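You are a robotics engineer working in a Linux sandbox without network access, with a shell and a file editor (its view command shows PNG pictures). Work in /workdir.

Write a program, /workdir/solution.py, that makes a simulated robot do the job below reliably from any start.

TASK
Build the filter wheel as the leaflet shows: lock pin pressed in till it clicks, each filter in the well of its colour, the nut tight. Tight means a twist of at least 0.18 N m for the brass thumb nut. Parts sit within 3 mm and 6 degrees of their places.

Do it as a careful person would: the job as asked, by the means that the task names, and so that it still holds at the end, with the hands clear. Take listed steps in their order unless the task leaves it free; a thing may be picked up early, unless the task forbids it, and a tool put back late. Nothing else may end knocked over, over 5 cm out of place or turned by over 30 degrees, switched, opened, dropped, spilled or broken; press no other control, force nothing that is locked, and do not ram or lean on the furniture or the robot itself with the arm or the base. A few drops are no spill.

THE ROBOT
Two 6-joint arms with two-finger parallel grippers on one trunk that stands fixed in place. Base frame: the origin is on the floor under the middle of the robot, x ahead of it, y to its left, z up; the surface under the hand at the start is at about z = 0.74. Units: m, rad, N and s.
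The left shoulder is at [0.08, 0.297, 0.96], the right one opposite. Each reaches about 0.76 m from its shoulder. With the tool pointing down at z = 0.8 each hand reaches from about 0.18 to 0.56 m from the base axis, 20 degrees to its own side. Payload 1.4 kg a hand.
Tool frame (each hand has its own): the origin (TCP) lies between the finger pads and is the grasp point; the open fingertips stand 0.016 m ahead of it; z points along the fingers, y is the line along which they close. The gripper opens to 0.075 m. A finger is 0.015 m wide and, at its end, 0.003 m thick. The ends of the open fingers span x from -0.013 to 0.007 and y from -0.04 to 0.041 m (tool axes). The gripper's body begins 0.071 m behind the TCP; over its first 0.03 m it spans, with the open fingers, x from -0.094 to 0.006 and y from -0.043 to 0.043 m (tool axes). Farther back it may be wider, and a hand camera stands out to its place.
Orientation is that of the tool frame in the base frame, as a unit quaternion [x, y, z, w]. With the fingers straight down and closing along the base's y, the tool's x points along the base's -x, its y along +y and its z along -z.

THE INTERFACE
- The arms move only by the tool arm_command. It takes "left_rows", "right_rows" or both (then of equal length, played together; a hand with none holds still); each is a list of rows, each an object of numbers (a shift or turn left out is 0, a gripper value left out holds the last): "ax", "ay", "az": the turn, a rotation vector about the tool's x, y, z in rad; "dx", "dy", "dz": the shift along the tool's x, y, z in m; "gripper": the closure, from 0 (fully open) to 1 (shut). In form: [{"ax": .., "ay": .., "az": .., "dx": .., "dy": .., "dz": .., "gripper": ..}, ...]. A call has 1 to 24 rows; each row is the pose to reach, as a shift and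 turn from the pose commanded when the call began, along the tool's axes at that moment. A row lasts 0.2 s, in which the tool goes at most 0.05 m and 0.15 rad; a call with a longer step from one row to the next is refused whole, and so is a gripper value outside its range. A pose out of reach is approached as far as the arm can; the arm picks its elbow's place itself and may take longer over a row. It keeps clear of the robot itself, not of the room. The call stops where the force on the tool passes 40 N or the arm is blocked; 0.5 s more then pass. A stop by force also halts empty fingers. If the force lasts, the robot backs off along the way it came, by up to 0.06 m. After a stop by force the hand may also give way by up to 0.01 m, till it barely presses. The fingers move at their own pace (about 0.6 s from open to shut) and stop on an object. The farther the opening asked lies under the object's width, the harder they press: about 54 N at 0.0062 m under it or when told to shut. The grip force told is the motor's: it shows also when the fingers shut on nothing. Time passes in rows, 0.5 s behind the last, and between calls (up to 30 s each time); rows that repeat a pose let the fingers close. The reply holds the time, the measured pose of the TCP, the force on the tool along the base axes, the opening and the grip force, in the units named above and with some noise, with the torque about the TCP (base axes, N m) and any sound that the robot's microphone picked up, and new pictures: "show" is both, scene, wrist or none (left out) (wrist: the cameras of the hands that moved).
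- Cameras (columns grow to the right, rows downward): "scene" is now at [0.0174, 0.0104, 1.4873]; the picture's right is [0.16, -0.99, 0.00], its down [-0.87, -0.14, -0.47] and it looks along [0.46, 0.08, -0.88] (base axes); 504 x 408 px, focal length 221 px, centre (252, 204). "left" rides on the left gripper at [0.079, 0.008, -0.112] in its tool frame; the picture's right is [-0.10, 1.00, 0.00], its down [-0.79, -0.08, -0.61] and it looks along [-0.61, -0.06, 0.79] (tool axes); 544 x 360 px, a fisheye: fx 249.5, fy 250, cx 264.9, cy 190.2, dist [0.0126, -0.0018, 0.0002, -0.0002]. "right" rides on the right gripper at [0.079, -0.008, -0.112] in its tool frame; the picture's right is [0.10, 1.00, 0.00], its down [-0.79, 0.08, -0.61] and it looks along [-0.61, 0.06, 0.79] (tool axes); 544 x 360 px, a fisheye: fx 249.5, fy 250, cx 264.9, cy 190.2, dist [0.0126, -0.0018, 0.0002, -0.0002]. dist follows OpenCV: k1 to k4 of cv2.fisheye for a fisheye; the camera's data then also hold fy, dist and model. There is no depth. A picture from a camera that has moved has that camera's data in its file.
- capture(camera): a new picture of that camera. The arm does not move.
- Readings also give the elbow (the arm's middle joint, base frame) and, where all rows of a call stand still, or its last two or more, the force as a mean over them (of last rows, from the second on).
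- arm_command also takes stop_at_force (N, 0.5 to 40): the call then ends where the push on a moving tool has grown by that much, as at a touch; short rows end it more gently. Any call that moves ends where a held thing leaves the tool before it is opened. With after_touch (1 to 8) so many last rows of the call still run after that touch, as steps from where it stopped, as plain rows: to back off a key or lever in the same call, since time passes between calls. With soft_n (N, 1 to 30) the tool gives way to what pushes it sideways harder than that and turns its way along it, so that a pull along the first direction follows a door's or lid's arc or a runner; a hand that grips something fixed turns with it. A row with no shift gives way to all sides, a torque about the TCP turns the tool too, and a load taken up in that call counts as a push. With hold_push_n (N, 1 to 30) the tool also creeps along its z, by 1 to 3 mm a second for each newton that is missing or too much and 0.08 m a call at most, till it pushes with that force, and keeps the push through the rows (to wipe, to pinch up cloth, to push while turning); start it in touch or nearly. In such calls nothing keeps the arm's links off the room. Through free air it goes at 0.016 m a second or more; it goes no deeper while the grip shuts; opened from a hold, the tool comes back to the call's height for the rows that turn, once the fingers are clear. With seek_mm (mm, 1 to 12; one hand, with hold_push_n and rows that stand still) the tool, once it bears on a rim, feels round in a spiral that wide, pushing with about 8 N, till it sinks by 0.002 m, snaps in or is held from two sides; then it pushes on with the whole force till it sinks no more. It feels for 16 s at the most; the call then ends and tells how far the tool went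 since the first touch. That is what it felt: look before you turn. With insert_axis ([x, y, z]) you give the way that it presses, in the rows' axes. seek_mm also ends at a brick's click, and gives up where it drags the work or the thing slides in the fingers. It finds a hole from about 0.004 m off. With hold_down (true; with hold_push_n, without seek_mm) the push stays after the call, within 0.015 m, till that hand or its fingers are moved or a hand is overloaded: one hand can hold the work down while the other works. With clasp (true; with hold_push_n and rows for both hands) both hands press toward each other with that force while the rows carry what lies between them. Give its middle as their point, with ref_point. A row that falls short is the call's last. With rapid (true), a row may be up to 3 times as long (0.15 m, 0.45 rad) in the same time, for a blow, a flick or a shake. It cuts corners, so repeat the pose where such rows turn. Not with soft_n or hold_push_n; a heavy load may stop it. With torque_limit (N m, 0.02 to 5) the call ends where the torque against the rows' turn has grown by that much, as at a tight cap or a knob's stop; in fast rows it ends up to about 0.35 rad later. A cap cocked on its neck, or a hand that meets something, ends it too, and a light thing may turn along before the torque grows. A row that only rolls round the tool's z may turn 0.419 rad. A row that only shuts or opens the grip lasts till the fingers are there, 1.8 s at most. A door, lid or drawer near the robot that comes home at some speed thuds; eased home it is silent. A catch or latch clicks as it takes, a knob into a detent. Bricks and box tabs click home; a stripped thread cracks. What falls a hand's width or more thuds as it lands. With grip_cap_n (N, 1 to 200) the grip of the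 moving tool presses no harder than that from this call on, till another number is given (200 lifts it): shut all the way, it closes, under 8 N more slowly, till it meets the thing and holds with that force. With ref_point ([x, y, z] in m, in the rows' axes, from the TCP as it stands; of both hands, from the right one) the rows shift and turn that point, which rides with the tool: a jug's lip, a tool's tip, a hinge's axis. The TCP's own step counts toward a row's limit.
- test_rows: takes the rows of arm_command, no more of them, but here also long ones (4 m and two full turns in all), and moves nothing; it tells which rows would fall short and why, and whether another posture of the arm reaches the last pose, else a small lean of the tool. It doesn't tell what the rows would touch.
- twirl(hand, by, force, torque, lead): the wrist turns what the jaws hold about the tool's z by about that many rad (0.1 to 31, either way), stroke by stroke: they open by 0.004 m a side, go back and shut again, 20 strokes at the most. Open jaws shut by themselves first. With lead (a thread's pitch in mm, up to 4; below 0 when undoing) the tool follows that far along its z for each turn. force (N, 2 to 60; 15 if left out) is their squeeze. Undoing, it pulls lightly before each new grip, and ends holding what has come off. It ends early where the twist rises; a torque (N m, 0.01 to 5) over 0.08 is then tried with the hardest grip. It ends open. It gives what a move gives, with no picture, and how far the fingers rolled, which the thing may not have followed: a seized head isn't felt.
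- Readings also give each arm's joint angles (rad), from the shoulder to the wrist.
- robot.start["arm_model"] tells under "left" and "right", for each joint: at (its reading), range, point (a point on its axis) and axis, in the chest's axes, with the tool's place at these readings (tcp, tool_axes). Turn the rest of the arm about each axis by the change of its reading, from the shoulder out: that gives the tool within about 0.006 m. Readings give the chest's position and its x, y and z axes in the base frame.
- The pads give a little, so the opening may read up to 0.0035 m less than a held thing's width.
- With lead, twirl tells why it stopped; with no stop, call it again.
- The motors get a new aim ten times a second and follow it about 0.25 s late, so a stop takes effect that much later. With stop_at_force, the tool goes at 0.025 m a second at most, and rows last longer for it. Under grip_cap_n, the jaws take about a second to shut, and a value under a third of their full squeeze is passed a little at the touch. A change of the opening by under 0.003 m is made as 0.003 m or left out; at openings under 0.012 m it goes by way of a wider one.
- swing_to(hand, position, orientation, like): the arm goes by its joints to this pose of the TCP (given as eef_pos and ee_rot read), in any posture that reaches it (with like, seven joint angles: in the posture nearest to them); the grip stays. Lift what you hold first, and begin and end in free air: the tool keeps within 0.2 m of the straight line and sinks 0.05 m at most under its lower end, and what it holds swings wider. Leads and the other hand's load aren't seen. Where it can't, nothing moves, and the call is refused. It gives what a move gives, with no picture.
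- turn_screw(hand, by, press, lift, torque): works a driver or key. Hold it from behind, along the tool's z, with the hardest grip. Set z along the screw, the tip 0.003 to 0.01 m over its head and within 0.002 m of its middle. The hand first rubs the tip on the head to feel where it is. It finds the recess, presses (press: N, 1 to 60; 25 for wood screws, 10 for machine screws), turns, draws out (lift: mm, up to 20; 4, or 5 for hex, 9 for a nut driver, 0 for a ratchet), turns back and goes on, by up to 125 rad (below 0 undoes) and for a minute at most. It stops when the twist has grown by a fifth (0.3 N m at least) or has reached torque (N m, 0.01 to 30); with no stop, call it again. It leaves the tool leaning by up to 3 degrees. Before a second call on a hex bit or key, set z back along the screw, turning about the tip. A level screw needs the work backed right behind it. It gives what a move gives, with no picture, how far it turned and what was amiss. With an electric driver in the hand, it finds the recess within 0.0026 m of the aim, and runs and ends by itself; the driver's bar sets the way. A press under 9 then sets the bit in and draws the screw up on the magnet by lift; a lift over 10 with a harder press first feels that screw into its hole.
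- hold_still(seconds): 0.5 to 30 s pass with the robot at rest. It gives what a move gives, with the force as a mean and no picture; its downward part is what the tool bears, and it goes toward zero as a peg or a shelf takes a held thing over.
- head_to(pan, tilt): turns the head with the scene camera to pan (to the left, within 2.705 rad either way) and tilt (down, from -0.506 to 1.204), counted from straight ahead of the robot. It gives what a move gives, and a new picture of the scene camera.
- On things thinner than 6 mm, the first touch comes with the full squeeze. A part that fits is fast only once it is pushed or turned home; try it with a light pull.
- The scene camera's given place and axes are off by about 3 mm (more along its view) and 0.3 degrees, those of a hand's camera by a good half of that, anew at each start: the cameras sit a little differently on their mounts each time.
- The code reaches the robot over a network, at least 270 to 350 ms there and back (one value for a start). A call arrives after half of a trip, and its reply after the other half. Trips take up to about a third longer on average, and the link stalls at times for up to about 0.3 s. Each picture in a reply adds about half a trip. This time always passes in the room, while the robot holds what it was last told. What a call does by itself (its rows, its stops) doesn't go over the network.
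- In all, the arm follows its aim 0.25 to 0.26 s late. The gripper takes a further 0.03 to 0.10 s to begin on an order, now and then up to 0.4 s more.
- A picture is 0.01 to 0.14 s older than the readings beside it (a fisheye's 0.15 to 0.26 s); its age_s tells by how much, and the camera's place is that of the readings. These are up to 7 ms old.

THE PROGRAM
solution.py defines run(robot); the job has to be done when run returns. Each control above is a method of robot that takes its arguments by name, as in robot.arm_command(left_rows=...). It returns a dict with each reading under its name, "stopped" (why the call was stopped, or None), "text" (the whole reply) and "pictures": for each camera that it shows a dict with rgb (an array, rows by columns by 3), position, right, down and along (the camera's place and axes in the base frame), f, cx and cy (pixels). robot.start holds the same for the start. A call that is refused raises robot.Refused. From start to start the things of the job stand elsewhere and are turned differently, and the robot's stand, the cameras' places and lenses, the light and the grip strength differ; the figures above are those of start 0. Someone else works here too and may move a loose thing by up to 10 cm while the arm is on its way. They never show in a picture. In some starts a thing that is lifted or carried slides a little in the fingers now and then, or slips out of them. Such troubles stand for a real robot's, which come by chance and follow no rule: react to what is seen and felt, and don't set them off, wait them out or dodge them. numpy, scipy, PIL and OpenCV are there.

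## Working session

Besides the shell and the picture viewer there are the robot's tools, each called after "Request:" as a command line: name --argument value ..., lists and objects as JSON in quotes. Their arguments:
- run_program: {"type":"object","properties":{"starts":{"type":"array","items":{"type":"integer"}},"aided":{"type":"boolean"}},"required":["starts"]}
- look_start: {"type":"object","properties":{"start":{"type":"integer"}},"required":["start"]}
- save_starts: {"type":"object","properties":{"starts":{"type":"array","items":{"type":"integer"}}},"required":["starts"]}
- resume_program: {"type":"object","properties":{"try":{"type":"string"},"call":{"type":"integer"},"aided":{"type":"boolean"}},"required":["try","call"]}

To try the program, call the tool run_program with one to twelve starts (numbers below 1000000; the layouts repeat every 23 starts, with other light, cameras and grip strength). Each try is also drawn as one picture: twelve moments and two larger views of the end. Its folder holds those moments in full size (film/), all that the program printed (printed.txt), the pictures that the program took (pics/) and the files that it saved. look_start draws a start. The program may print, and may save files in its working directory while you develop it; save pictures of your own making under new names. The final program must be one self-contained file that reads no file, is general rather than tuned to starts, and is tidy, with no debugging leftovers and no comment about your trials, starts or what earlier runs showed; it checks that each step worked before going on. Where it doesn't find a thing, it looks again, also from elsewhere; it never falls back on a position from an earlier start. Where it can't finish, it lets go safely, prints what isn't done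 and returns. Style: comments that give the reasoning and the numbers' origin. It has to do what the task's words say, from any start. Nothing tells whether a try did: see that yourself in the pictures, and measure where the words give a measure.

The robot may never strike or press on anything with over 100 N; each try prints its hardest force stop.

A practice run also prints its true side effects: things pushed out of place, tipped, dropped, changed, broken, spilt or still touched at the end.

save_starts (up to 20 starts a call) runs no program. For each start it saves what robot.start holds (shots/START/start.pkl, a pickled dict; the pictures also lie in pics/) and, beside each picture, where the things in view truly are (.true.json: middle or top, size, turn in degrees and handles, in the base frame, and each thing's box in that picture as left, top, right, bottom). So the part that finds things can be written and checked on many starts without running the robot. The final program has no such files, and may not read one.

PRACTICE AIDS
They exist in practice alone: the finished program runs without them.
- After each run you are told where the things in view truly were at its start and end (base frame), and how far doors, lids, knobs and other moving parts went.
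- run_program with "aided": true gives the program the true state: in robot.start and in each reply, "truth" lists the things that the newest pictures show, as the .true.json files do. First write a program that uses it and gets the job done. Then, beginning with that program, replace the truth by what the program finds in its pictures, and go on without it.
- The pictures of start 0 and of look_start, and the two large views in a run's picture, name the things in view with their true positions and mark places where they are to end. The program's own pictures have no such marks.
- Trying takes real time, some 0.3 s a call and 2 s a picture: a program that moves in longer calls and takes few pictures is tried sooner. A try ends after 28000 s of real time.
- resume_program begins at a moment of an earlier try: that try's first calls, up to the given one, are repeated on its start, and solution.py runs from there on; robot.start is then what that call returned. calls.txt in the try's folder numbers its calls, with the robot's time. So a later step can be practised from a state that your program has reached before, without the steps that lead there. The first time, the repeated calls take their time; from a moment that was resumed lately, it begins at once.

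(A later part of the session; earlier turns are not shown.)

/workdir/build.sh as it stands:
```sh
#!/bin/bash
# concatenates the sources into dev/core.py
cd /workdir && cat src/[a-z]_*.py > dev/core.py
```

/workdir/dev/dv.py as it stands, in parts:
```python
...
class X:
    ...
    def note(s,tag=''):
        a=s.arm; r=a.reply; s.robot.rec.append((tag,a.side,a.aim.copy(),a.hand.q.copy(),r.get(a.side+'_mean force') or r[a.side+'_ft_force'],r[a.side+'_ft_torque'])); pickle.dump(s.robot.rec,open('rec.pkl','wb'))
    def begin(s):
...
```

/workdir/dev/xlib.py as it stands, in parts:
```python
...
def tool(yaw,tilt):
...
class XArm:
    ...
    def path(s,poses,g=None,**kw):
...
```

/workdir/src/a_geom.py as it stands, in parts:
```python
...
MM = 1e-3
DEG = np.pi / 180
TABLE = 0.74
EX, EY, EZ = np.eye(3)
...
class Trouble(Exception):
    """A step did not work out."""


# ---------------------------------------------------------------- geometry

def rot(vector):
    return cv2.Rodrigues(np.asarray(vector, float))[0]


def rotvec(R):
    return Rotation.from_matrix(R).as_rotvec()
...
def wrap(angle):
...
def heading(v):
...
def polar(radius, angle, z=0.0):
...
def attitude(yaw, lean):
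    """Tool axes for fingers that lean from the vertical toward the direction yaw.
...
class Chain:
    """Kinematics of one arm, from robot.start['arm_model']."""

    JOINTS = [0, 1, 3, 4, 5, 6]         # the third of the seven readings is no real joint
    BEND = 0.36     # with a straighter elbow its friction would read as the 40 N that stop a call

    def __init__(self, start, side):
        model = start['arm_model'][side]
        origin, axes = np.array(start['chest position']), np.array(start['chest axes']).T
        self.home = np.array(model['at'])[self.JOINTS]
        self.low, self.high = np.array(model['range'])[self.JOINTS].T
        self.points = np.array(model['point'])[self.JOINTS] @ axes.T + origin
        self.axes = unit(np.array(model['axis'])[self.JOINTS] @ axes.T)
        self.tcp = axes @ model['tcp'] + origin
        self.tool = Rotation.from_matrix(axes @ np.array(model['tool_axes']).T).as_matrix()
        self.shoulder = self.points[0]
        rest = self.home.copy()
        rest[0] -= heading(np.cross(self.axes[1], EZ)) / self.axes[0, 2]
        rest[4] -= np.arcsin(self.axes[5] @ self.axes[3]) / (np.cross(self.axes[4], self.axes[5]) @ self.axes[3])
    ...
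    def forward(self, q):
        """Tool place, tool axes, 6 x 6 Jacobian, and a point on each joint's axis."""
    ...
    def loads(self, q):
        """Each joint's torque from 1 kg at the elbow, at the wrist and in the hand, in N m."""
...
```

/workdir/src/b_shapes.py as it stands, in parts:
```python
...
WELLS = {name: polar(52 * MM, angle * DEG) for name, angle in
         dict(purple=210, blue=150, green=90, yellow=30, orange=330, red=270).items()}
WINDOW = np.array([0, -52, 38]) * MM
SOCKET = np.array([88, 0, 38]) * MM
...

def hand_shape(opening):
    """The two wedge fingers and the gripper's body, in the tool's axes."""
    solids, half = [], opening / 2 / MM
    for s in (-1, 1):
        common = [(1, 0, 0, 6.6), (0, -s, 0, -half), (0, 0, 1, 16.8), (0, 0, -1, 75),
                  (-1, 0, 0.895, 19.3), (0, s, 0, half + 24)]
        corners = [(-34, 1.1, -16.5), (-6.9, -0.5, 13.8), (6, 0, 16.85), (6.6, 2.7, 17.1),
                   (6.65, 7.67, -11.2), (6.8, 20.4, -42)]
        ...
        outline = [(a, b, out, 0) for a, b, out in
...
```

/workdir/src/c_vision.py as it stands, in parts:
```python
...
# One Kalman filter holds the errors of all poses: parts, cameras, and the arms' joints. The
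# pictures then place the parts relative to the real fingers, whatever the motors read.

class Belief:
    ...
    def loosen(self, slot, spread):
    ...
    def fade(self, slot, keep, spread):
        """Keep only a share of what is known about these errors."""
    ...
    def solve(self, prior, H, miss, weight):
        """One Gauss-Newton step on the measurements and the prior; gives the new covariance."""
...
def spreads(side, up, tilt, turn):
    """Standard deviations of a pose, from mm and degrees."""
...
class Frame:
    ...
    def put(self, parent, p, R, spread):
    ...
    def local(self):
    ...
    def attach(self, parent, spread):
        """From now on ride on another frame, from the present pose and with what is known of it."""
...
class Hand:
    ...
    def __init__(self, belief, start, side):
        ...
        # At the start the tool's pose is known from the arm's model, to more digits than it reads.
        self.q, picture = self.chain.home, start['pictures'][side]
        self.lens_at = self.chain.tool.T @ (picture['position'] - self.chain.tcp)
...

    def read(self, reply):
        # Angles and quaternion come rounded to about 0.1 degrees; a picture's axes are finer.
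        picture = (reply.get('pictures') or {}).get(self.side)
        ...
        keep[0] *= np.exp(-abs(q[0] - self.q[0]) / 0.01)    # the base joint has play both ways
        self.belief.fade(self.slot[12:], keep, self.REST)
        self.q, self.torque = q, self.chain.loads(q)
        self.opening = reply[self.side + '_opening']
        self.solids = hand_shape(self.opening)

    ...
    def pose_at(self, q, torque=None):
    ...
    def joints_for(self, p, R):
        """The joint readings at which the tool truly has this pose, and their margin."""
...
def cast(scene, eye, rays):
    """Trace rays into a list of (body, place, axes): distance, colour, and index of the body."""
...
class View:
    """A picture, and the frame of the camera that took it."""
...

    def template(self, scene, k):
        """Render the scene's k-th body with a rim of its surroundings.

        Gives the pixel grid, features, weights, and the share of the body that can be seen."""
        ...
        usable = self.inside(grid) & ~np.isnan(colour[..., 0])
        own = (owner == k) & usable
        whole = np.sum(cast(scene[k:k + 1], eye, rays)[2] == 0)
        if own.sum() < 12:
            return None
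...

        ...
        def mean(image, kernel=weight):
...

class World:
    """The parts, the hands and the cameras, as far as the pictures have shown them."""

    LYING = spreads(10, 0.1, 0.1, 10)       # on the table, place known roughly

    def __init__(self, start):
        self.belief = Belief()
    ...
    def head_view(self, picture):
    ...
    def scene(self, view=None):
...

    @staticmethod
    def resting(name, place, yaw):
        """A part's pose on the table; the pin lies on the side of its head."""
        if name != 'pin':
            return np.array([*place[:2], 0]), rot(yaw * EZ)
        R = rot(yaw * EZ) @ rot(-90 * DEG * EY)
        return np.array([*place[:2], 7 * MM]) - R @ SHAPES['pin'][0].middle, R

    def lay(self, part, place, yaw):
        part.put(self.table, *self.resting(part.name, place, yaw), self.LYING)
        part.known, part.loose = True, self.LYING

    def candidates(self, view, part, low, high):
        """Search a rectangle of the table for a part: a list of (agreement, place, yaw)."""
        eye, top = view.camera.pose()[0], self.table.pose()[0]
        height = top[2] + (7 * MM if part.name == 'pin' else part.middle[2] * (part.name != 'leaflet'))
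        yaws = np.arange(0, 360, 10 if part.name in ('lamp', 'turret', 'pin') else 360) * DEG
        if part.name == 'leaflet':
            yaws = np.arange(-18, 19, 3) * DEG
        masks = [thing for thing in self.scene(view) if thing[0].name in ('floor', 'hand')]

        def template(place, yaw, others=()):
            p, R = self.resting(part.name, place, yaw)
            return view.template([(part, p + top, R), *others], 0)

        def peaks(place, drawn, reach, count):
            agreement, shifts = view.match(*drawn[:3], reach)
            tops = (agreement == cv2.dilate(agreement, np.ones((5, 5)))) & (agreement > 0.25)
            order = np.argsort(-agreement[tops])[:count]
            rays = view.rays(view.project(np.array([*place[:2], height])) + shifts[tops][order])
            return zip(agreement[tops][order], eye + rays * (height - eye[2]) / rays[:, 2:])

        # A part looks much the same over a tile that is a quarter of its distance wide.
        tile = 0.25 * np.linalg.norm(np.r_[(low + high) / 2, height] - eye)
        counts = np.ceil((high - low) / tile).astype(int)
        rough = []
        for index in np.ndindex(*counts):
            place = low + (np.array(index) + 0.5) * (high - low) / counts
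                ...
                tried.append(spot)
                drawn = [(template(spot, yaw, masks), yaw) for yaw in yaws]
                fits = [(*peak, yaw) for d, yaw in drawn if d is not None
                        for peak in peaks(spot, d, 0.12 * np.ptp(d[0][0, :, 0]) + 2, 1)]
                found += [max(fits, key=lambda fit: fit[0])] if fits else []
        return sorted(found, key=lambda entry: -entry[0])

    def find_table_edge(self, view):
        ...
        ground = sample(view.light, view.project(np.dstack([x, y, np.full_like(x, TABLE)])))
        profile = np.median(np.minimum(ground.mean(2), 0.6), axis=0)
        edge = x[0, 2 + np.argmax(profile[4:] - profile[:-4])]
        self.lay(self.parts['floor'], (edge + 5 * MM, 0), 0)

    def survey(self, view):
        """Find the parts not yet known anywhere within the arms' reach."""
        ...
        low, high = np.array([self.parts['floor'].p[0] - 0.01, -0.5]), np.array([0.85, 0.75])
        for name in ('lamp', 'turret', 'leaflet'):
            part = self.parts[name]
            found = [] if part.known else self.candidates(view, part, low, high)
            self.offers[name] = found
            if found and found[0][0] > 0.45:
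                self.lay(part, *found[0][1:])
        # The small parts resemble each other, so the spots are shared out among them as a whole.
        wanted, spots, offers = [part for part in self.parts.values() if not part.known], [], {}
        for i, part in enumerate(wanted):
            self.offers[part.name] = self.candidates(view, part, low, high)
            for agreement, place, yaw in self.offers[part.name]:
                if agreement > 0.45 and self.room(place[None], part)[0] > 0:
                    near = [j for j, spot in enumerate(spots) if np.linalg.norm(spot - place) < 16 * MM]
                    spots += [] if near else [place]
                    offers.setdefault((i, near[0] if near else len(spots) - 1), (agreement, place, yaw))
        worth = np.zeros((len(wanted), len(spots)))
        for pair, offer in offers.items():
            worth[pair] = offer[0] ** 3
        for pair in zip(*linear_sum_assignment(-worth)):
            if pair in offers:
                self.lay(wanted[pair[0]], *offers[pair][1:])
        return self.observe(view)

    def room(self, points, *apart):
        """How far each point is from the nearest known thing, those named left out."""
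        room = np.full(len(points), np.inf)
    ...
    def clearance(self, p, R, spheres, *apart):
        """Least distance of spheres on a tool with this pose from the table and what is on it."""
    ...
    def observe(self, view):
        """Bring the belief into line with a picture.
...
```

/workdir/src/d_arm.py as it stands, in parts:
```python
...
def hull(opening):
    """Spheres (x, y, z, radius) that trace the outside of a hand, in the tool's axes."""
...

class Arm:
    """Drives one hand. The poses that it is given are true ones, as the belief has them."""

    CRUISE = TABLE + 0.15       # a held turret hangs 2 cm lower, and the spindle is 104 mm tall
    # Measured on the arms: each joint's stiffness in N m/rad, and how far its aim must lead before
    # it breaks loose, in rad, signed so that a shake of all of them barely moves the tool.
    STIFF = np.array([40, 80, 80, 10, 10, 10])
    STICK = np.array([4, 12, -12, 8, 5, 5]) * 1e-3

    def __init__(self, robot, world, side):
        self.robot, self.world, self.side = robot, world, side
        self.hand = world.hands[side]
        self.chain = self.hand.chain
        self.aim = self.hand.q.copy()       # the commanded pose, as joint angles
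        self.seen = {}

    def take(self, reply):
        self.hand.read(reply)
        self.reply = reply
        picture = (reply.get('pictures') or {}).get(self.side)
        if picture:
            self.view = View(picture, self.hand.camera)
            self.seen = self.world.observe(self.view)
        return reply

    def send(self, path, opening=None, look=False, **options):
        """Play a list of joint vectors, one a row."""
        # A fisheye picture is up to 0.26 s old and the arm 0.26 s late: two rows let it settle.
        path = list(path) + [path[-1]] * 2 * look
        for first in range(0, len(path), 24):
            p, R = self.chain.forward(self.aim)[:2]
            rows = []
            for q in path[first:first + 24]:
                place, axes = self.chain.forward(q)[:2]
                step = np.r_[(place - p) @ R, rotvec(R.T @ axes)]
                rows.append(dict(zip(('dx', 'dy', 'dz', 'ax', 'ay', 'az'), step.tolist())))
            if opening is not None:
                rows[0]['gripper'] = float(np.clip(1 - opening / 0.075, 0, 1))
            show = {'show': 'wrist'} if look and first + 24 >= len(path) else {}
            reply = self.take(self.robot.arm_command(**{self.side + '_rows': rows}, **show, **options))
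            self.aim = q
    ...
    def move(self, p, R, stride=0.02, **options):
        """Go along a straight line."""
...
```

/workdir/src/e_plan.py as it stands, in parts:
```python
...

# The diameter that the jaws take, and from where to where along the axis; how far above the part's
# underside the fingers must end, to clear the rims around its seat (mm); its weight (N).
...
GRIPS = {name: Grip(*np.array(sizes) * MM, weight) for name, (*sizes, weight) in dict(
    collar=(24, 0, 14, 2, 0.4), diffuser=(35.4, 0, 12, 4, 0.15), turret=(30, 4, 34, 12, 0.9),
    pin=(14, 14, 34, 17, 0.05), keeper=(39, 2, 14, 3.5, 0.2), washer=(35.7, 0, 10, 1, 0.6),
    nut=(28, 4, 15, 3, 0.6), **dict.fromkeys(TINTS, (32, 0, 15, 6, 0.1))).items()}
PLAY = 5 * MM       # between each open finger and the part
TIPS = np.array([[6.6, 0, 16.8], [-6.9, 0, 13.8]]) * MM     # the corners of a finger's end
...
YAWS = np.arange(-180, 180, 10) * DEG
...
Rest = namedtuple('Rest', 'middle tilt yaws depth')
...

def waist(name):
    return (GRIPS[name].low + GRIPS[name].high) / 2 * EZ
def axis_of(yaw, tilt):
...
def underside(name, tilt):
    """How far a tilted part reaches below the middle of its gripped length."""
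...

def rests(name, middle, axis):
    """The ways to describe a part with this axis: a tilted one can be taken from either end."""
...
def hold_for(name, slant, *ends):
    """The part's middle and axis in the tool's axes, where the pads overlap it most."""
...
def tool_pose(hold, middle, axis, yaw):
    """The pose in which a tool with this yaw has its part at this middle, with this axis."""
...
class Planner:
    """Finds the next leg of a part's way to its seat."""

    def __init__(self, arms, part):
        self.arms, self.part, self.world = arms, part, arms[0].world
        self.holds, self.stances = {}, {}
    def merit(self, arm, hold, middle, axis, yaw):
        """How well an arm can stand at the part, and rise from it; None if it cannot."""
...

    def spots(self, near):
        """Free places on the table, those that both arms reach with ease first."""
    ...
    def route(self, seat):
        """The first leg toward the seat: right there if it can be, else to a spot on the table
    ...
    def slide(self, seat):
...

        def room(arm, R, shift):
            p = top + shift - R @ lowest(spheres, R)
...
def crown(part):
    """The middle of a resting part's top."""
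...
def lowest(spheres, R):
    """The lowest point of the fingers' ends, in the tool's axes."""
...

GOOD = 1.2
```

```bash
cd /workdir && df -h /workdir | tail -1 && python - <<'E'
import re
# ---- shapes: grips move here
p=open('src/e_plan.py').read()
a=p.index("# The diameter that the jaws take"); b=p.index("PLAY = 5")
grips=p[a:b]; p=p[:a]+p[b:]
a=p.index("def waist("); b=p.index("def rests(")
helpers=p[a:b]; p=p[:a]+p[b:]
p=p.replace("\n\nGOOD = 1.2\n","")
p=p.replace('''next leg of a part's way to its seat."""
''','''next leg of a part's way to its seat."""

    GOOD = 1.2      # merit of a leg with some room and some reach to spare at both ends
''').replace("> GOOD","> self.GOOD")
p=p.replace('''    def spots(self''','''    def sweep(self, rest):
        """For turning a seated part: arm, hold, and the widest range of yaw that a hand can cover."""
        options, axis = [], EZ
        for arm, lean in itertools.product(self.arms, np.arange(0, 41, 10) * DEG):
            hold = hold_for(self.part.name, lean, rest)
            yaws = heading(rest.middle - arm.chain.shoulder) + np.arange(-120, 121, 5) * DEG
            for good, run in itertools.groupby(yaws, lambda yaw: (self.merit(arm, hold, rest.middle, axis, yaw) or 0) > 0.7):
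                run = list(run)
                if good and len(run) > 4:
                    options.append((run[-1] - run[0] - 2 * lean, arm, hold, run[0], run[-1]))
        if not options:
            raise Trouble('no hand can turn the ' + self.part.name)
        return max(options, key=lambda option: option[0])[1:]

    def spots(self''')
open('src/e_plan.py','w').write(p)
s=open('src/b_shapes.py').read()
s=s.replace('''

def hand_shape(''','''
'''+grips+'''

'''+helpers+'''def hand_shape(''')
open('src/b_shapes.py','w').write(s)
g=open('src/a_geom.py').read()
g=g.replace('''    """A step did not work out."""
''','''    """A step did not work out."""


class Lost(Trouble):
    """A part is not where it was believed to be."""

    def __init__(self, part):
        super().__init__(f'the {part.name} is not where it was')
        self.part = part
''')
open('src/a_geom.py','w').write(g)

v=open('src/c_vision.py').read()
v=v.replace('''    def read(self, reply):
        # Angles''','''    def read(self, reply, aim=None):
        # Angles''')
v=v.replace('''        self.belief.fade(self.slot[12:], keep, self.REST)
        self.q, self.torque = q, self.chain.loads(q)
''','''        # What a joint lags behind its aim, beyond its friction, is a push, and that bends the arm too.
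        lag = np.zeros(6) if aim is None else aim - q
        push = Chain.STIFF * (lag - np.clip(lag, -abs(Chain.STICK), abs(Chain.STICK)))
        self.belief.fade(self.slot[12:], keep * np.exp(-np.linalg.norm(push - self.push) / 5), self.REST)
        self.q, self.push, self.torque = q, push, self.chain.loads(q) - push
''')
v=v.replace("self.q, picture = self.chain.home, start['pictures'][side]","self.q, self.push, picture = self.chain.home, np.zeros(6), start['pictures'][side]")
v=v.replace('''    def template(self, scene, k):
        """Render the scene's k-th body with a rim of its surroundings.
''','''    def template(self, scene, k):
        """Render the scene's k-th body, and what rides on it, with a rim of its surroundings.
''')
v=v.replace('''        own = (owner == k) & usable
        whole = np.sum(cast(scene[k:k + 1], eye, rays)[2] == 0)
''','''        riders = [i for i, thing in enumerate(scene) if i == k or getattr(thing[0], 'parent', None) is body]
        own = np.isin(owner, riders) & usable
        whole = np.sum(cast(scene[k:k + 1], eye, rays)[2] == 0)
''')
a=v.index("    @staticmethod\n    def resting"); b=v.index("        def peaks(")
v=v[:a]+'''    @staticmethod
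    def resting(name, place, yaw, tilt):
        """A part's pose over the table, when it rests on a level surface at this place."""
        R = rot(yaw * EZ) @ rot(-tilt * EY)
        return (place + underside(name, tilt) * EZ - R @ waist(name) if tilt else place), R

    def lay(self, part, place, yaw, tilt=0.0):
        """Take it that a part rests there. On top of other things it may well be askew."""
        part.loose = spreads(10, 0.1, 0.1, 10) if place[2] == 0 else spreads(6, 5, 12, 12)
        part.put(self.table, *self.resting(part.name, place, yaw, tilt), part.loose)
        part.known = True

    def grasp(self, part, hand):
        """Shut jaws have centred the part and squared its axis; it may yet pivot or slide in them."""
        part.attach(hand, np.array([0.4 * MM, 2 * MM, 0.4 * MM, 2 * DEG, 1 * DEG, 2 * DEG]))
        part.loose = np.array([3 * MM, 0.3 * MM, 3 * MM, 1 * DEG, 8 * DEG, 1 * DEG])
        p, R = part.local()
        lever, H = R @ waist(part.name), np.zeros((2, len(self.belief.x)))
        H[:, part.slot] = np.r_[EY, np.cross(lever, EY)], np.r_[0 * EY, np.cross(R[:, 2], EY)]
        miss = -np.array([p[1] + lever[1], R[1, 2]])
        self.belief.P = self.belief.solve(self.belief.x.copy(), H, miss, np.array([0.2 * MM, 0.5 * DEG]) ** -2)

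    def candidates(self, view, part, low, high, tilt=0.0, level=0.0):
        """Search a rectangle for a part resting at a level over the table: a list of Finds."""
        eye, top = view.camera.pose()[0], self.table.pose()[0]
        p, R = self.resting(part.name, level * EZ, 0, tilt)
        height = top[2] + (level if part.name == 'leaflet' else (p + R @ part.middle)[2])
        turns = part.name in ('lamp', 'turret') or np.sin(tilt) > 0.5
        yaws = (np.arange(-18, 19, 3) if part.name == 'leaflet' else np.arange(0, 360, 10 if turns else 360)) * DEG
        around = [thing for thing in self.scene(view) if thing[0] is not part and thing[0] not in self.riders(part)]

        def template(place, yaw, others=()):
            p, R = self.resting(part.name, np.r_[place[:2], level], yaw, tilt)
            riders = [(body, p + top + R @ body.local()[0], R @ body.local()[1]) for body in self.riders(part)]
            return view.template([(part, p + top, R), *riders, *(around if level else others)], 0)

'''+v[b:]
v=v.replace("template(spot, yaw, masks), yaw)","template(spot, yaw, around), yaw)")
v=v.replace('''                fits = [(*peak, yaw) for d, yaw in drawn if d is not None
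                        for peak in peaks(spot, d, 0.12 * np.ptp(d[0][0, :, 0]) + 2, 1)]
                found += [max(fits, key=lambda fit: fit[0])] if fits else []
        return sorted(found, key=lambda entry: -entry[0])
''','''                fits = [Find(score, np.r_[place[:2], level], yaw, tilt) for d, yaw in drawn if d and d[3] > 0.4
                        for score, place in peaks(spot, d, 0.12 * np.ptp(d[0][0, :, 0]) + 2, 1)]
                found += [max(fits, key=lambda fit: fit.score)] if fits else []
        # It has to lie clear of the other things, and on top of something.
        return sorted((find for find in found
                       if self.room(np.r_[find.place[:2], height][None], part, *self.riders(part))[0] > 2 * MM
                       and (not level or self.room((find.place + top)[None], part)[0] < 8 * MM)),
                      key=lambda find: -find.score)

    def riders(self, part):
        return [body for body in self.parts.values() if body.parent is part and body.known]

    def search(self, view, part, centre, reach):
        """Look for a part around a point, also fallen over or lying on the lamp; best Find first."""
        tilts = dict(lamp=[0], turret=[0], keeper=[0], holder=[0], pin=[90], collar=[0, 90], diffuser=[0, 90],
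                     washer=[0, 90]).get(part.name, [0, 90, 180])
        lamp, places = self.parts['lamp'], [(0.0, centre[:2] - reach, centre[:2] + reach)]
        if lamp.known and part is not lamp:
            low = np.maximum(centre[:2] - reach, lamp.pose()[0][:2] - 0.11)
            high = np.minimum(centre[:2] + reach, lamp.pose()[0][:2] + 0.11)
            levels = [38 * MM] + [level for name, level in (('turret', 59 * MM), ('keeper', 74 * MM))
                                  if self.parts[name].parent is lamp]
            places += [(level, low, high) for level in levels if np.all(high > low)]
        return sorted((find for (level, low, high), tilt in itertools.product(places, tilts)
                       for find in self.candidates(view, part, low, high, tilt * DEG, level)),
                      key=lambda find: -find.score)
''')
v=v.replace("np.minimum(ground.mean(2), 0.6)","np.minimum(ground.mean(2), 1.0)")
v=v.replace("self.lay(self.parts['floor'], (edge + 5 * MM, 0), 0)","self.lay(self.parts['floor'], np.array([edge + 5 * MM, 0, 0]), 0)")
a=v.index("        for name in ('lamp', 'turret', 'leaflet'):"); b=v.index("    def room(")
v=v[:a]+'''        for name in ('lamp', 'turret', 'leaflet'):
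            part = self.parts[name]
            found = [] if part.known else self.candidates(view, part, low, high)
            self.offers[name] = found
            if found and found[0].score > (0.25 if name == 'leaflet' else 0.45):
                self.lay(part, *found[0][1:])
        # The small parts resemble each other, so the spots are shared out among them as a whole.
        wanted = [part for part in self.parts.values() if not part.known and part.span < 0.06]
        spots, offers = [], {}
        for i, part in enumerate(wanted):
            self.offers[part.name] = self.candidates(view, part, low, high, 90 * DEG * (part.name == 'pin'))
            for find in self.offers[part.name]:
                if find.score > 0.45:
                    near = [j for j, spot in enumerate(spots) if np.linalg.norm(spot - find.place) < 16 * MM]
                    spots += [] if near else [find.place]
                    offers.setdefault((i, near[0] if near else len(spots) - 1), find)
        worth = np.zeros((len(wanted), len(spots)))
        for pair, find in offers.items():
            worth[pair] = find.score ** 3
        for pair in zip(*linear_sum_assignment(-worth)):
            if pair in offers:
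                self.lay(wanted[pair[0]], *offers[pair][1:])
        return self.observe(view)

'''+v[b:]
v=v.replace('''    LYING = spreads(10, 0.1, 0.1, 10)       # on the table, place known roughly

''','')
v=v.replace('''class World:''','''Find = namedtuple('Find', 'score place yaw tilt')


class World:''')
open('src/c_vision.py','w').write(v)
g=open('src/a_geom.py').read()
g=g.replace('''stop a call

    def __init__(self, start, side):''','''stop a call
    # Measured on the arms: each joint's stiffness in N m/rad, and how far its aim must lead before
    # it breaks loose, in rad, signed so that a shake of all of them barely moves the tool.
    STIFF = np.array([40, 80, 80, 10, 10, 8])
    STICK = np.array([4, 12, -12, 8, 5, 5]) * 1e-3

    def __init__(self, start, side):''')
open('src/a_geom.py','w').write(g)
d=open('src/d_arm.py').read()
d=d[:d.index("class Arm:")]+'''class Arm:
    """Drives one hand. The poses that it is given are true ones, as the belief has them."""

    def __init__(self, robot, world, side):
        self.robot, self.world, self.side = robot, world, side
        self.hand = world.hands[side]
        self.chain = self.hand.chain
        self.aim = self.hand.q.copy()       # the commanded pose, as joint angles
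        self.held, self.parked = None, False
        self.reply, self.view, self.seen = None, None, {}

    def take(self, reply):
        self.reply = reply
        self.hand.read(reply, None if reply['stopped'] else self.aim)
        if reply['stopped']:
            self.aim = self.hand.q.copy()
        if self.held:
            if self.hand.opening < GRIPS[self.held.name].width - 6 * MM:
                raise Lost(self.let_go())
            self.world.belief.loosen(self.held.slot, 0.1 * self.held.loose)
        picture = (reply.get('pictures') or {}).get(self.side)
        if picture:
            self.view = View(picture, self.hand.camera)
            self.seen = self.world.observe(self.view)

    def let_go(self):
        """The part in the hand stays behind, about where it is now."""
        part, self.held = self.held, None
        part.loose = spreads(4, 4, 8, 4)
        part.attach(self.world.table, 0.4 * part.loose)
        return part

    def send(self, path, opening=None, look=False, **options):
        """Play a list of joint vectors, one a row. Tells whether they were played to the end."""
        # A fisheye picture is up to 0.26 s old and the arm 0.26 s late: two rows let it settle.
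        path, self.parked = list(path) + [path[-1]] * 2 * look, False
        for first in range(0, len(path), 24):
            p, R = self.chain.forward(self.aim)[:2]
            rows = []
            for q in path[first:first + 24]:
                place, axes = self.chain.forward(q)[:2]
                step = np.r_[(place - p) @ R, rotvec(R.T @ axes)]
                rows.append(dict(zip(('dx', 'dy', 'dz', 'ax', 'ay', 'az'), step.tolist())))
            if opening is not None:
                rows[0]['gripper'] = float(np.clip(1 - opening / 0.075, 0, 1))
            show = {'show': 'wrist'} if look and first + 24 >= len(path) else {}
            reply = self.robot.arm_command(**{self.side + '_rows': rows}, **show, **options)
            self.aim = q
            self.take(reply)
            if reply['stopped']:
                if 'torque_limit' in options:
                    return False
                raise Trouble(reply['stopped'])
        return True

    def stay(self, opening=None, look=False):
        """Stand still; four rows give the fingers the time to move."""
        self.send([self.aim] * (1 if opening is None else 4), opening, look)

    def anchor(self):
        """In free air: make the commanded pose known again, by naming it outright."""
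        aim = np.clip(self.hand.q, self.chain.low + 0.01, self.chain.high - 0.01)
        p, R = self.chain.forward(aim)[:2]
        reply = self.robot.swing_to(hand=self.side, position=p.tolist(), like=np.insert(aim, 2, 0).tolist(),
                                    orientation=Rotation.from_matrix(R).as_quat().tolist())
        self.aim = aim
        self.take(reply)

    def pushing(self, q, force):
        """The aim that makes the soft joints push with this force on something that holds them at q."""
        return q + force @ self.chain.forward(q)[2][:3] / Chain.STIFF

    def joints(self, p, R):
        """The aim for a pose, with the weight of a held part made up for."""
        q = self.hand.joints_for(p, R)[0]
        q = self.pushing(q, GRIPS[self.held.name].weight * EZ) if self.held else q
        return np.clip(q, self.chain.low + 0.01, self.chain.high - 0.01)

    def paced(self, corners, stride):
        """Rows from the aim through these joint vectors, none longer than stride. They start and
        end slowly: after an abrupt stop the soft arm overshoots by a quarter of its last step."""
        corners = np.array([self.aim, *corners])
        poses = [self.chain.forward(q)[:2] for q in corners]
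        # A row may turn three times as many rad as it may go metres.
        costs = [max(np.linalg.norm(b[0] - a[0]), np.linalg.norm(rotvec(a[1].T @ b[1])) / 3) + 1e-9
                 for a, b in zip(poses, poses[1:])]
        way, count = np.r_[0, np.cumsum(costs)], 4 + int(sum(costs) / stride) + int(min(sum(costs) / 0.03, 4))
        steps = np.minimum.reduce([np.arange(count) + 0.5, np.arange(count)[::-1] + 0.5, np.full(count, 4)])
        marks = way[-1] * np.cumsum(steps) / steps.sum()
        return list(np.array([np.interp(marks, way, column) for column in corners.T]).T)

    def straight(self, start, end):
        (p, R), turn = start, rotvec(end[1] @ start[1].T)
        count = 1 + int(max(np.linalg.norm(end[0] - p) / 0.02, np.linalg.norm(turn) / 0.08))
        return [self.joints(p + (end[0] - p) * k, rot(turn * k) @ R) for k in np.linspace(0, 1, count + 1)[1:]]

    def line(self, p, R, stride=0.025):
        return self.paced(self.straight(self.hand.pose(), (p, R)), stride)

    def easing(self, p, R):
        """Rows that end right at a pose: a shake that dies away leaves no joint stuck short of it."""
        rows = self.line(p, R)
        rows += [rows[-1]] * 9
        return rows[:-13] + [q + 2 * Chain.STICK * (-1) ** k * (1 - k / 12) for k, q in enumerate(rows[-13:])]

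    def rise(self, height, **options):
        p, R = self.hand.pose()
        self.send(self.line(p + height * EZ, R), **options)

    def bulk(self, opening):
        """Spheres around the hand and what it holds."""
        spheres = hull(opening)
        if self.held:
            p, R = self.held.local()
            rims = np.array([solid.at + polar(solid.radius, angle, z) for solid in self.held.solids
                             for z in (solid.low, solid.high) for angle in np.arange(0, 360, 30) * DEG])
            spheres = np.vstack([spheres, np.c_[p + rims @ R.T, np.zeros(len(rims))]])
        return spheres

    def travel(self, p, R, opening=None, look=False):
        """Rise, go round the shoulder, and come down. A part is carried no higher than it takes to
        clear things, so that it would not fall far; an empty hand keeps more distance."""
        world, start = self.world, self.hand.pose()
        spheres = self.bulk(max(self.hand.opening, opening or 0))
        margin = (22 if self.held else 45) * MM
        floor = TABLE + (0.2 if not world.parts['lamp'].known else 0.03 if self.held else 0.08)
        first, last = self.joints(*start), self.joints(p, R)
        shares = np.linspace(0, 1, 2 + int(np.abs(last - first).max() / 0.04))
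        places, turns = zip(*[self.hand.pose_at(first + k * (last - first)) for k in shares])
        places, apart = np.array(places), [self.held] if self.held else []
        for place, axes in zip(places, turns):
            place[2] = max(min(start[0][2], p[2]), floor - np.min(spheres[:, :3] @ axes[2] - spheres[:, 3]))
            while place[2] < TABLE + 0.3 and world.clearance(place, axes, spheres, *apart) < margin:
                place[2] += 5 * MM
        # Climb ahead of time, by 15 mm a step, and from and to the two ends.
        heights = np.r_[max(places[0, 2], start[0][2]), places[1:-1, 2], max(places[-1, 2], p[2])]
        steps = np.abs(np.arange(len(shares))[:, None] - np.arange(len(shares)))
        places[:, 2] = np.max(heights - 15 * MM * np.maximum(steps - 1, 0), axis=1)
        if places[0, 2] > start[0][2] + 4 * MM:
            self.rise(places[0, 2] - start[0][2])
        descend = places[-1, 2] > p[2] + 2 * MM
        self.send(self.paced([self.joints(*pose) for pose in zip(places[1:], turns[1:])], 0.035),
                  opening, look and not descend)
        if descend:
            self.send(self.line(p, R), look=look)

    def park(self):
        """Swing out to the arm's own side, out of the head camera's view of the table."""
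        if not self.parked:
            away = 50 * DEG * np.sign(self.chain.shoulder[1])
            self.travel(self.chain.shoulder * [1, 1, 0] + polar(0.27, away, 1.0), attitude(away, 0))
            self.parked = True

    def vantage(self, point, distance, aside):
        """A pose from which the camera has a point in the middle of its picture, or None."""
        yaw = heading(point - self.chain.shoulder) + aside
        for lean, back in itertools.product(np.arange(-10, 41, 10) * DEG, (1, 1.25, 1.5)):
            R = attitude(yaw, lean)
            p = point - R @ (self.hand.lens_at + back * distance * self.hand.lens_axes[:, 2])
            if self.hand.joints_for(p, R)[1] > 0.1 and self.world.clearance(p, R, hull(0.075)) > 0.03:
                return p, R
        return None
'''
open('src/d_arm.py','w').write(d)
E
cat > src/f_job.py <<'E'


# ---------------------------------------------------------------- the job

# In the leaflet's order: where each part's underside belongs, in the lamp's axes, and the heights
# above that (mm) at which it has to pass a rim: the stud's end at 104 mm, the spindle's shoulder
# and the turret's hub at 86, the window's rim, the tab, and the wells' rings.
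SEATS = {'collar': (38 * MM * EZ, (66, 48)),
         'diffuser': (WINDOW, (3,)),
         'turret': (52 * MM * EZ, (52, 34)),
         'pin': (SOCKET + 4 * MM * EZ, (14,)),
         **{name: (well + 56.2 * MM * EZ, (4.8,)) for name, well in WELLS.items()},
         'keeper': (72 * MM * EZ, (14,)),
         'washer': (87 * MM * EZ, (17,)),
         'nut': (102.5 * MM * EZ, (1.5,))}      # where it meets the thread
NUT_HOME = 97 * MM
# The lead-ins take a part from about 2 mm off. If it stays on a rim, it is tried that far aside.
DODGES = [np.zeros(3)] * 2 + [polar(2 * MM, angle * DEG) for angle in (0, 180, 90, 270)]


class Job:
    def __init__(self, robot):
        self.robot, self.world = robot, World(robot.start)
        self.arms = [Arm(robot, self.world, side) for side in ('left', 'right')]
        self.arm, self.parts = self.arms[0], self.world.parts
        self.lamp, self.done = self.parts['lamp'], []

    def use(self, arm):
        """One arm works at a time; the other waits at its side."""
        for other in self.arms:
            if other is not arm:
                other.park()
        self.arm = arm
        return arm

    # ------------------------------------------------------------ finding things

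    def overview(self, pan=0.15, tilt=1.0):
        self.use(None)
        self.arm = self.arms[0]
        return self.world.head_view(self.robot.head_to(pan=pan, tilt=tilt)['pictures']['scene'])

    def peer(self, point, distance, aside=0.0):
        """Look at a point with the nearer hand's camera; None if neither can."""
        for arm in sorted(self.arms, key=lambda arm: np.linalg.norm(point - arm.chain.shoulder)):
            pose = arm.vantage(point, distance, aside)
            if pose:
                self.use(arm).travel(*pose, opening=0.075, look=True)
                return arm.view
        return None

    def lookouts(self, near):
        """(view, centre, reach) for a search: around a point, then with the head, then all over."""
        top, edge = self.world.table.pose()[0][2], self.parts['floor'].pose()[0][0]
        if near is not None:
            near = np.r_[near[:2], top]
            yield self.peer(near, 0.33), near, 0.13
        yield self.overview(), np.array([0.55, 0.1, top]), np.array([0.55 - edge, 0.6])
        for y, x in itertools.product((0.5, 0.28, 0.06, -0.16, -0.38), (edge + 0.1, edge + 0.32)):
            yield self.peer(np.array([x, y, top]), 0.33), np.array([x, y, top]), 0.13

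    def locate(self, part):
        """Search for a part, and make sure of each find from close by."""
        near = part.pose()[0] if part.known else None
        part.known, tried = False, []
        for view, centre, reach in self.lookouts(near):
            finds = self.world.search(view, part, centre, reach) if view else []
            for find in finds[:4]:
                if find.score > 0.45 and all(np.linalg.norm((find.place - old)[:2]) > 0.025 for old in tried):
                    tried.append(find.place)
                    if self.inspect(part, find):
                        return
        raise Trouble(f'the {part.name} is nowhere to be seen')

    def inspect(self, part, find):
        world, distance = self.world, 0.2 + part.span
        world.lay(part, *find[1:])
        point = part.point(part.middle)
        view = self.peer(point, distance)
        part.known = False
        finds = world.search(view, part, point, 0.04) if view else []
        if not finds or finds[0].score < 0.55:
            return False
        world.lay(part, *finds[0][1:])
        world.observe(view)
        if finds[0].tilt or finds[0].place[2]:      # one view leaves its height or its axis in doubt
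            for aside in (0.7, -0.7):
                self.peer(part.point(part.middle), distance, aside)
        return True

    def confirm(self, part):
        if self.arm.seen.get(part.name, 1) < 0.45:
            raise Lost(part)

    # ------------------------------------------------------------ carrying a part

    def seat(self, part):
        name = part.name
        return Rest(self.lamp.point(SEATS[name][0] + waist(name)), 0.0, YAWS, waist(name)[2] - GRIPS[name].clear)

    def offset(self, part):
        """From its seat to the part, in the lamp's axes."""
        return (part.point(waist(part.name)) - self.seat(part).middle) @ self.lamp.pose()[1]

    def clamp(self, part, stand):
        """Bring the open fingers to the pose that stand() gives, and shut them on the part."""
        arm = self.arm
        arm.send(arm.easing(*stand()), look=True)
        miss = stand()[0] - arm.hand.pose()[0]
        if np.linalg.norm(miss) > 2 * MM:
            arm.send(arm.easing(*stand()))
            if np.linalg.norm(stand()[0] - arm.hand.pose()[0]) > 4 * MM:
                raise Lost(part)
        arm.stay(opening=0)
        # The pads give by up to 3.5 mm.
        if not -4.5 * MM < arm.hand.opening - GRIPS[part.name].width < 1.5 * MM:
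            raise Lost(part)
        self.world.grasp(part, arm.hand)
        arm.held = part

    def pick(self, part, leg):
        arm, name = self.use(leg.arm), part.name

        def stand(up=0.0):
            axis, yaw = part.pose()[1][:, 2], leg.start_yaw
            if len(leg.start.yaws) == 1:
                yaw = heading(-axis * leg.start.tilt)
            p, R = tool_pose(leg.hold, part.point(waist(name)), axis_of(yaw, leg.start.tilt), yaw)
            return p + up * EZ, R

        arm.travel(*stand(0.06), opening=GRIPS[name].width + 2 * PLAY, look=True)
        self.confirm(part)
        if np.linalg.norm(part.point(waist(name)) - leg.start.middle) > 15 * MM:
            raise Trouble(f'the {name} needs another grip')
        arm.send(arm.line(*stand(0.025)), look=True)
        self.confirm(part)
        self.clamp(part, stand)
        arm.stay(look=True)
        arm.rise(0.03, look=True)

    def hold(self):
        """The held part's middle and axis in the tool's axes."""
        p, R = self.arm.held.local()
        return p + R @ waist(self.arm.held.name), R[:, 2]

    def lower(self, rows, p, R, force=2.5):
        """After these rows go on down to a pose, and bear on what is there."""
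        arm = self.arm
        end = arm.pushing(arm.joints(p, R), -force * EZ)
        count = 5 + int(np.linalg.norm(arm.chain.forward(end)[0] - arm.chain.forward(rows[-1])[0]) / 0.008)
        arm.send(rows + list(np.linspace(rows[-1], end, count + 1)[1:]), look=True)

    def release(self):
        """Slacken first: a tense arm would jump when the jaws open."""
        arm = self.arm
        arm.send(arm.paced([arm.hand.q], 0.02))
        part = arm.let_go()
        arm.stay(opening=GRIPS[part.name].width + 2 * PLAY)
        return part

    def set_down(self, rest, yaw):
        """Put the held part on the table."""
        arm, part = self.arm, self.arm.held

        def over(up):
            return tool_pose(self.hold(), rest.middle + up * EZ, axis_of(yaw, rest.tilt), yaw)

        arm.travel(*over(0.025), look=True)
        self.lower(arm.easing(*over(3 * MM)), *over(0), force=1.5)
        self.release()
        place = part.point(waist(part.name)) * [1, 1, 0]
        self.world.lay(part, place, heading(part.pose()[1][:, 0]) if rest.tilt == 0 else yaw, rest.tilt)
        arm.stay(look=True)
        arm.rise(0.05, look=True)

    def insert(self, part, yaw):
        """Thread the held part past each rim on the way to its seat."""
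        arm, gates = self.arm, np.array(SEATS[part.name][1]) * MM

        def over(up, aside=np.zeros(3)):
            return tool_pose(self.hold(), self.seat(part).middle + up * EZ + aside, EZ, yaw)

        arm.travel(*over(gates[0] + 0.022), look=True)
        self.confirm(self.lamp)
        for gate in gates:
            for dodge in DODGES:
                arm.send(arm.easing(*over(gate + 9 * MM, dodge)), look=True)
                self.confirm(self.lamp)
                self.lower(arm.easing(*over(gate + 0.5 * MM, dodge)), *over(max(gate - 6 * MM, 0), dodge))
                miss = self.offset(part)
                if miss[2] < max(gate - 2.4 * MM, 2.2 * MM) and np.linalg.norm(miss[:2]) < 2.6 * MM:
                    break
            else:
                raise Trouble(f'the {part.name} stays on a rim')
        if part.name == 'pin':
            self.press_pin()
        elif gates[-1] > 6 * MM:
            self.lower(arm.line(*over(2 * MM), stride=0.008), *over(0))

    def press_pin(self):
        """Push harder and harder, till the pin clicks; a call ends by itself at 40 N."""
        arm = self.arm
        for force in range(6, 37, 3):
            arm.send(arm.paced([arm.pushing(arm.hand.q, -force * EZ)], 0.02))
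            if 'heard' in arm.reply['text'] and 'snap' in arm.reply['text']:
                return
        arm.send(arm.paced([arm.hand.q], 0.02))
        raise Trouble('the pin does not click')

    def seated(self, part):
        miss = self.offset(part)
        return (self.arm.seen.get(part.name, 0) > 0.4 and np.linalg.norm(miss[:2]) < 2 * MM
                and abs(miss[2]) < 2.2 * MM and part.pose()[1][2, 2] > np.cos(6 * DEG))

    def fix(self, part, height=None):
        """A seated part is one with the lamp from now on; only the turret's turn matters."""
        place, spin = SEATS[part.name][0].copy(), heading(self.lamp.pose()[1].T @ part.pose()[1][:, 0])
        place[2] = height or place[2]
        part.loose = spreads(1, 1, 1, 2)
        part.put(self.lamp, place, rot(spin * EZ), spreads(0.3, 0.3, 0.2, 1))

    def slide(self, part, way):
        """Draw a part over the table with a fingertip on its top."""
        arm, R, shift = way
        tip = R @ lowest(hull(0), R)
        self.use(arm).travel(crown(part) - tip + 0.05 * EZ, R, opening=0.06, look=True)
        self.confirm(part)
        arm.send(arm.line(crown(part) - tip + 0.025 * EZ, R), look=True)
        self.confirm(part)
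        arm.stay(opening=0)
        p = crown(part) - tip
        self.lower(arm.easing(p + 3 * MM * EZ, R), p, R, force=4)
        part.known = False
        arm.send(arm.paced([arm.pushing(q, -4 * EZ) for q in arm.straight((p, R), (p + shift, R))], 0.006))
        part.p, part.known = part.p + (arm.hand.pose()[0] - p) * [1, 1, 0], True
        self.world.belief.loosen(part.slot, part.loose)
        arm.rise(0.04)
        arm.stay(opening=0.06, look=True)

    def bring(self, part):
        """Take a part one leg of its way. Tells whether it has reached its seat."""
        planner, seat = Planner(self.arms, part), self.seat(part)
        leg = planner.route(seat)
        if leg is None:
            way = planner.slide(seat)
            if way is None:
                raise Trouble(f'the {part.name} is out of reach')
            self.slide(part, way)
            return False
        self.pick(part, leg)
        if leg.end is not seat:
            self.set_down(leg.end, leg.end_yaw)
            return False
        self.insert(part, leg.end_yaw)
        self.release()
        self.arm.stay(look=True)
        self.arm.rise(0.045, look=True)
        if not self.seated(part):
            self.peer(seat.middle, 0.2)
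            if not self.seated(part):
                raise Trouble(f'the {part.name} does not sit right')
        self.fix(part)
        return True

    # ------------------------------------------------------------ turning a seated part

    def turner(self, part):
        """The range of yaw for turning a part about the spindle, and the pose for each yaw."""
        rest = self.seat(part)._replace(middle=part.point(waist(part.name)))
        arm, hold, low, high = Planner(self.arms, part).sweep(rest)
        self.use(arm)

        def stand(yaw, up=0.0):
            height = part.pose()[0][2] - self.lamp.pose()[0][2] if arm.held is None else self.height
            self.height = height
            return tool_pose(hold, self.lamp.point((height + up) * EZ + waist(part.name)), EZ, yaw)

        return low, high, stand

    def arc(self, stand, first, last, stride):
        yaws = np.linspace(first, last, 2 + int(abs(last - first) / 0.1))[1:]
        return self.arm.paced([self.arm.joints(*stand(yaw)) for yaw in yaws], stride)

    def align_turret(self):
        """Turn the turret by its hub till the tab's hole is over the socket: 0.4 degrees is 0.6 mm."""
        turret = self.parts['turret']

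        def miss():
            return -heading(self.lamp.pose()[1].T @ turret.pose()[1][:, 0])

        for _ in range(8):
            if abs(miss()) < 0.4 * DEG:
                return
            low, high, stand = self.turner(turret)
            arm, turn = self.arm, np.clip(miss(), low - high + 0.1, high - low - 0.1)
            yaw, last = (low + high - turn) / 2, abs(turn - miss()) < 1e-6
            arm.travel(*stand(yaw, 0.03), opening=GRIPS['turret'].width + 2 * PLAY, look=True)
            self.confirm(self.lamp)
            self.clamp(turret, lambda: stand(yaw))
            for _ in range(4):
                arm.send(self.arc(stand, yaw, yaw + turn, 0.025), look=True)
                yaw, turn = yaw + turn, miss()
                if not last or abs(turn) < 0.2 * DEG or abs(turn) > 0.1:
                    break
            self.fix(self.release())
            arm.rise(0.04, look=True)
        raise Trouble('the tab does not come over the socket')

    def tighten_nut(self):
        """Run the nut down, stroke by stroke, and tighten it.

        The wrist's friction reads as up to 0.1 N m, so a reading of 0.28 proves the 0.18 asked for.
        The aim is a reading of 0.36; at about 0.5 the pads would slip on the knurl."""
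        nut = self.parts['nut']
        low, high, stand = self.turner(nut)
        arm, opening, turned = self.arm, GRIPS['nut'].width + 2 * PLAY, 0.0
        arm.travel(*stand(high, 0.03), opening=opening, look=True)
        self.confirm(self.lamp)

        def twist():
            return arm.reply[arm.side + '_ft_torque'][2]

        # The thread has a pitch of 1 mm, so 5.5 turns are expected.
        while turned < 9 * 2 * np.pi:
            self.clamp(nut, lambda: stand(high))
            yaw, near = low + 0.3 * (high - low > 1), self.height < NUT_HOME + 1.5 * MM
            arm.send(self.arc(stand, high, yaw, 0.02 if near else 0.04), torque_limit=0.2)
            yaw = high + wrap(heading(arm.hand.pose()[1][:, 1]) - heading(stand((high + low) / 2)[1][:, 1])) - (high - low) / 2
            most = twist()
            if most > 0.13 or arm.reply['stopped']:
                for _ in range(8):
                    if most > 0.36 or yaw < low:
                        break
                    arm.send(self.arc(stand, yaw, yaw - 4 * DEG, 0.02))
                    yaw, most = yaw - 4 * DEG, max(most, twist())
            turned += high - yaw
            self.release()
            self.fix(nut, max(self.height - (high - yaw) / (2 * np.pi) * MM, NUT_HOME))
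            if most > 0.28:
                arm.rise(0.045, look=True)
                return
            arm.send(self.arc(stand, yaw, high, 0.04))
        raise Trouble('the nut does not get tight')

    # ------------------------------------------------------------ the whole

    def recover(self, trouble):
        """After a mishap: get the hand free and empty, and find what has gone astray."""
        arm = self.arm
        arm.send(arm.paced([arm.hand.q], 0.02))
        if not arm.held:
            arm.stay(opening=max(arm.hand.opening + 2 * PLAY, 0.04))
        arm.rise(0.04)
        if arm.held:
            planner = Planner([arm], arm.held)
            for spot, tilt in itertools.product(planner.spots(arm.hand.pose()[0]), (0, 90, -90, 180)):
                name = arm.held.name
                rest = Rest(spot + underside(name, abs(tilt) * DEG) * EZ, tilt * DEG, YAWS, 0)
                stance = (tilt or name != 'pin') and planner.stance(arm, self.hold(), rest)
                if stance:
                    self.set_down(rest, stance[1])
                    break
            else:
                raise Trouble('there is no place to put the part down')
        if isinstance(trouble, Lost):
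            self.locate(trouble.part)

    def persist(self, step, *arguments):
        """Repeat a step till it tells that it is done."""
        trouble, setbacks = None, 0
        for _ in range(14):
            try:
                if trouble:
                    self.recover(trouble)
                    trouble = None
                if step(*arguments) is not False:
                    return
            except Trouble as error:
                trouble, setbacks = error, setbacks + 1
                print('Setback:', error)
                if setbacks > 6:
                    break
        raise Trouble(str(trouble or 'it takes too many steps'))

    def fit(self, part):
        for needed in (self.lamp, part):
            if not needed.known:
                self.locate(needed)
        return self.bring(part)

    def build(self):
        self.world.survey(self.overview())
        for name in SEATS:
            if name not in self.done:
                self.persist(self.fit, self.parts[name])
                if name == 'turret':
                    self.persist(self.align_turret)
                if name == 'nut':
                    self.persist(self.tighten_nut)
                self.done.append(name)
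        self.use(None)


def run(robot):
    job = Job(robot)
    try:
        job.build()
    except Trouble as error:
        print('Not done:', ', '.join(name for name in SEATS if name not in job.done), '-', error)
E
./build.sh; python -c "import sys; sys.path.insert(0,'dev'); import core"
```

```text
/dev/vda        252G  2.8G   79G   4% /
```

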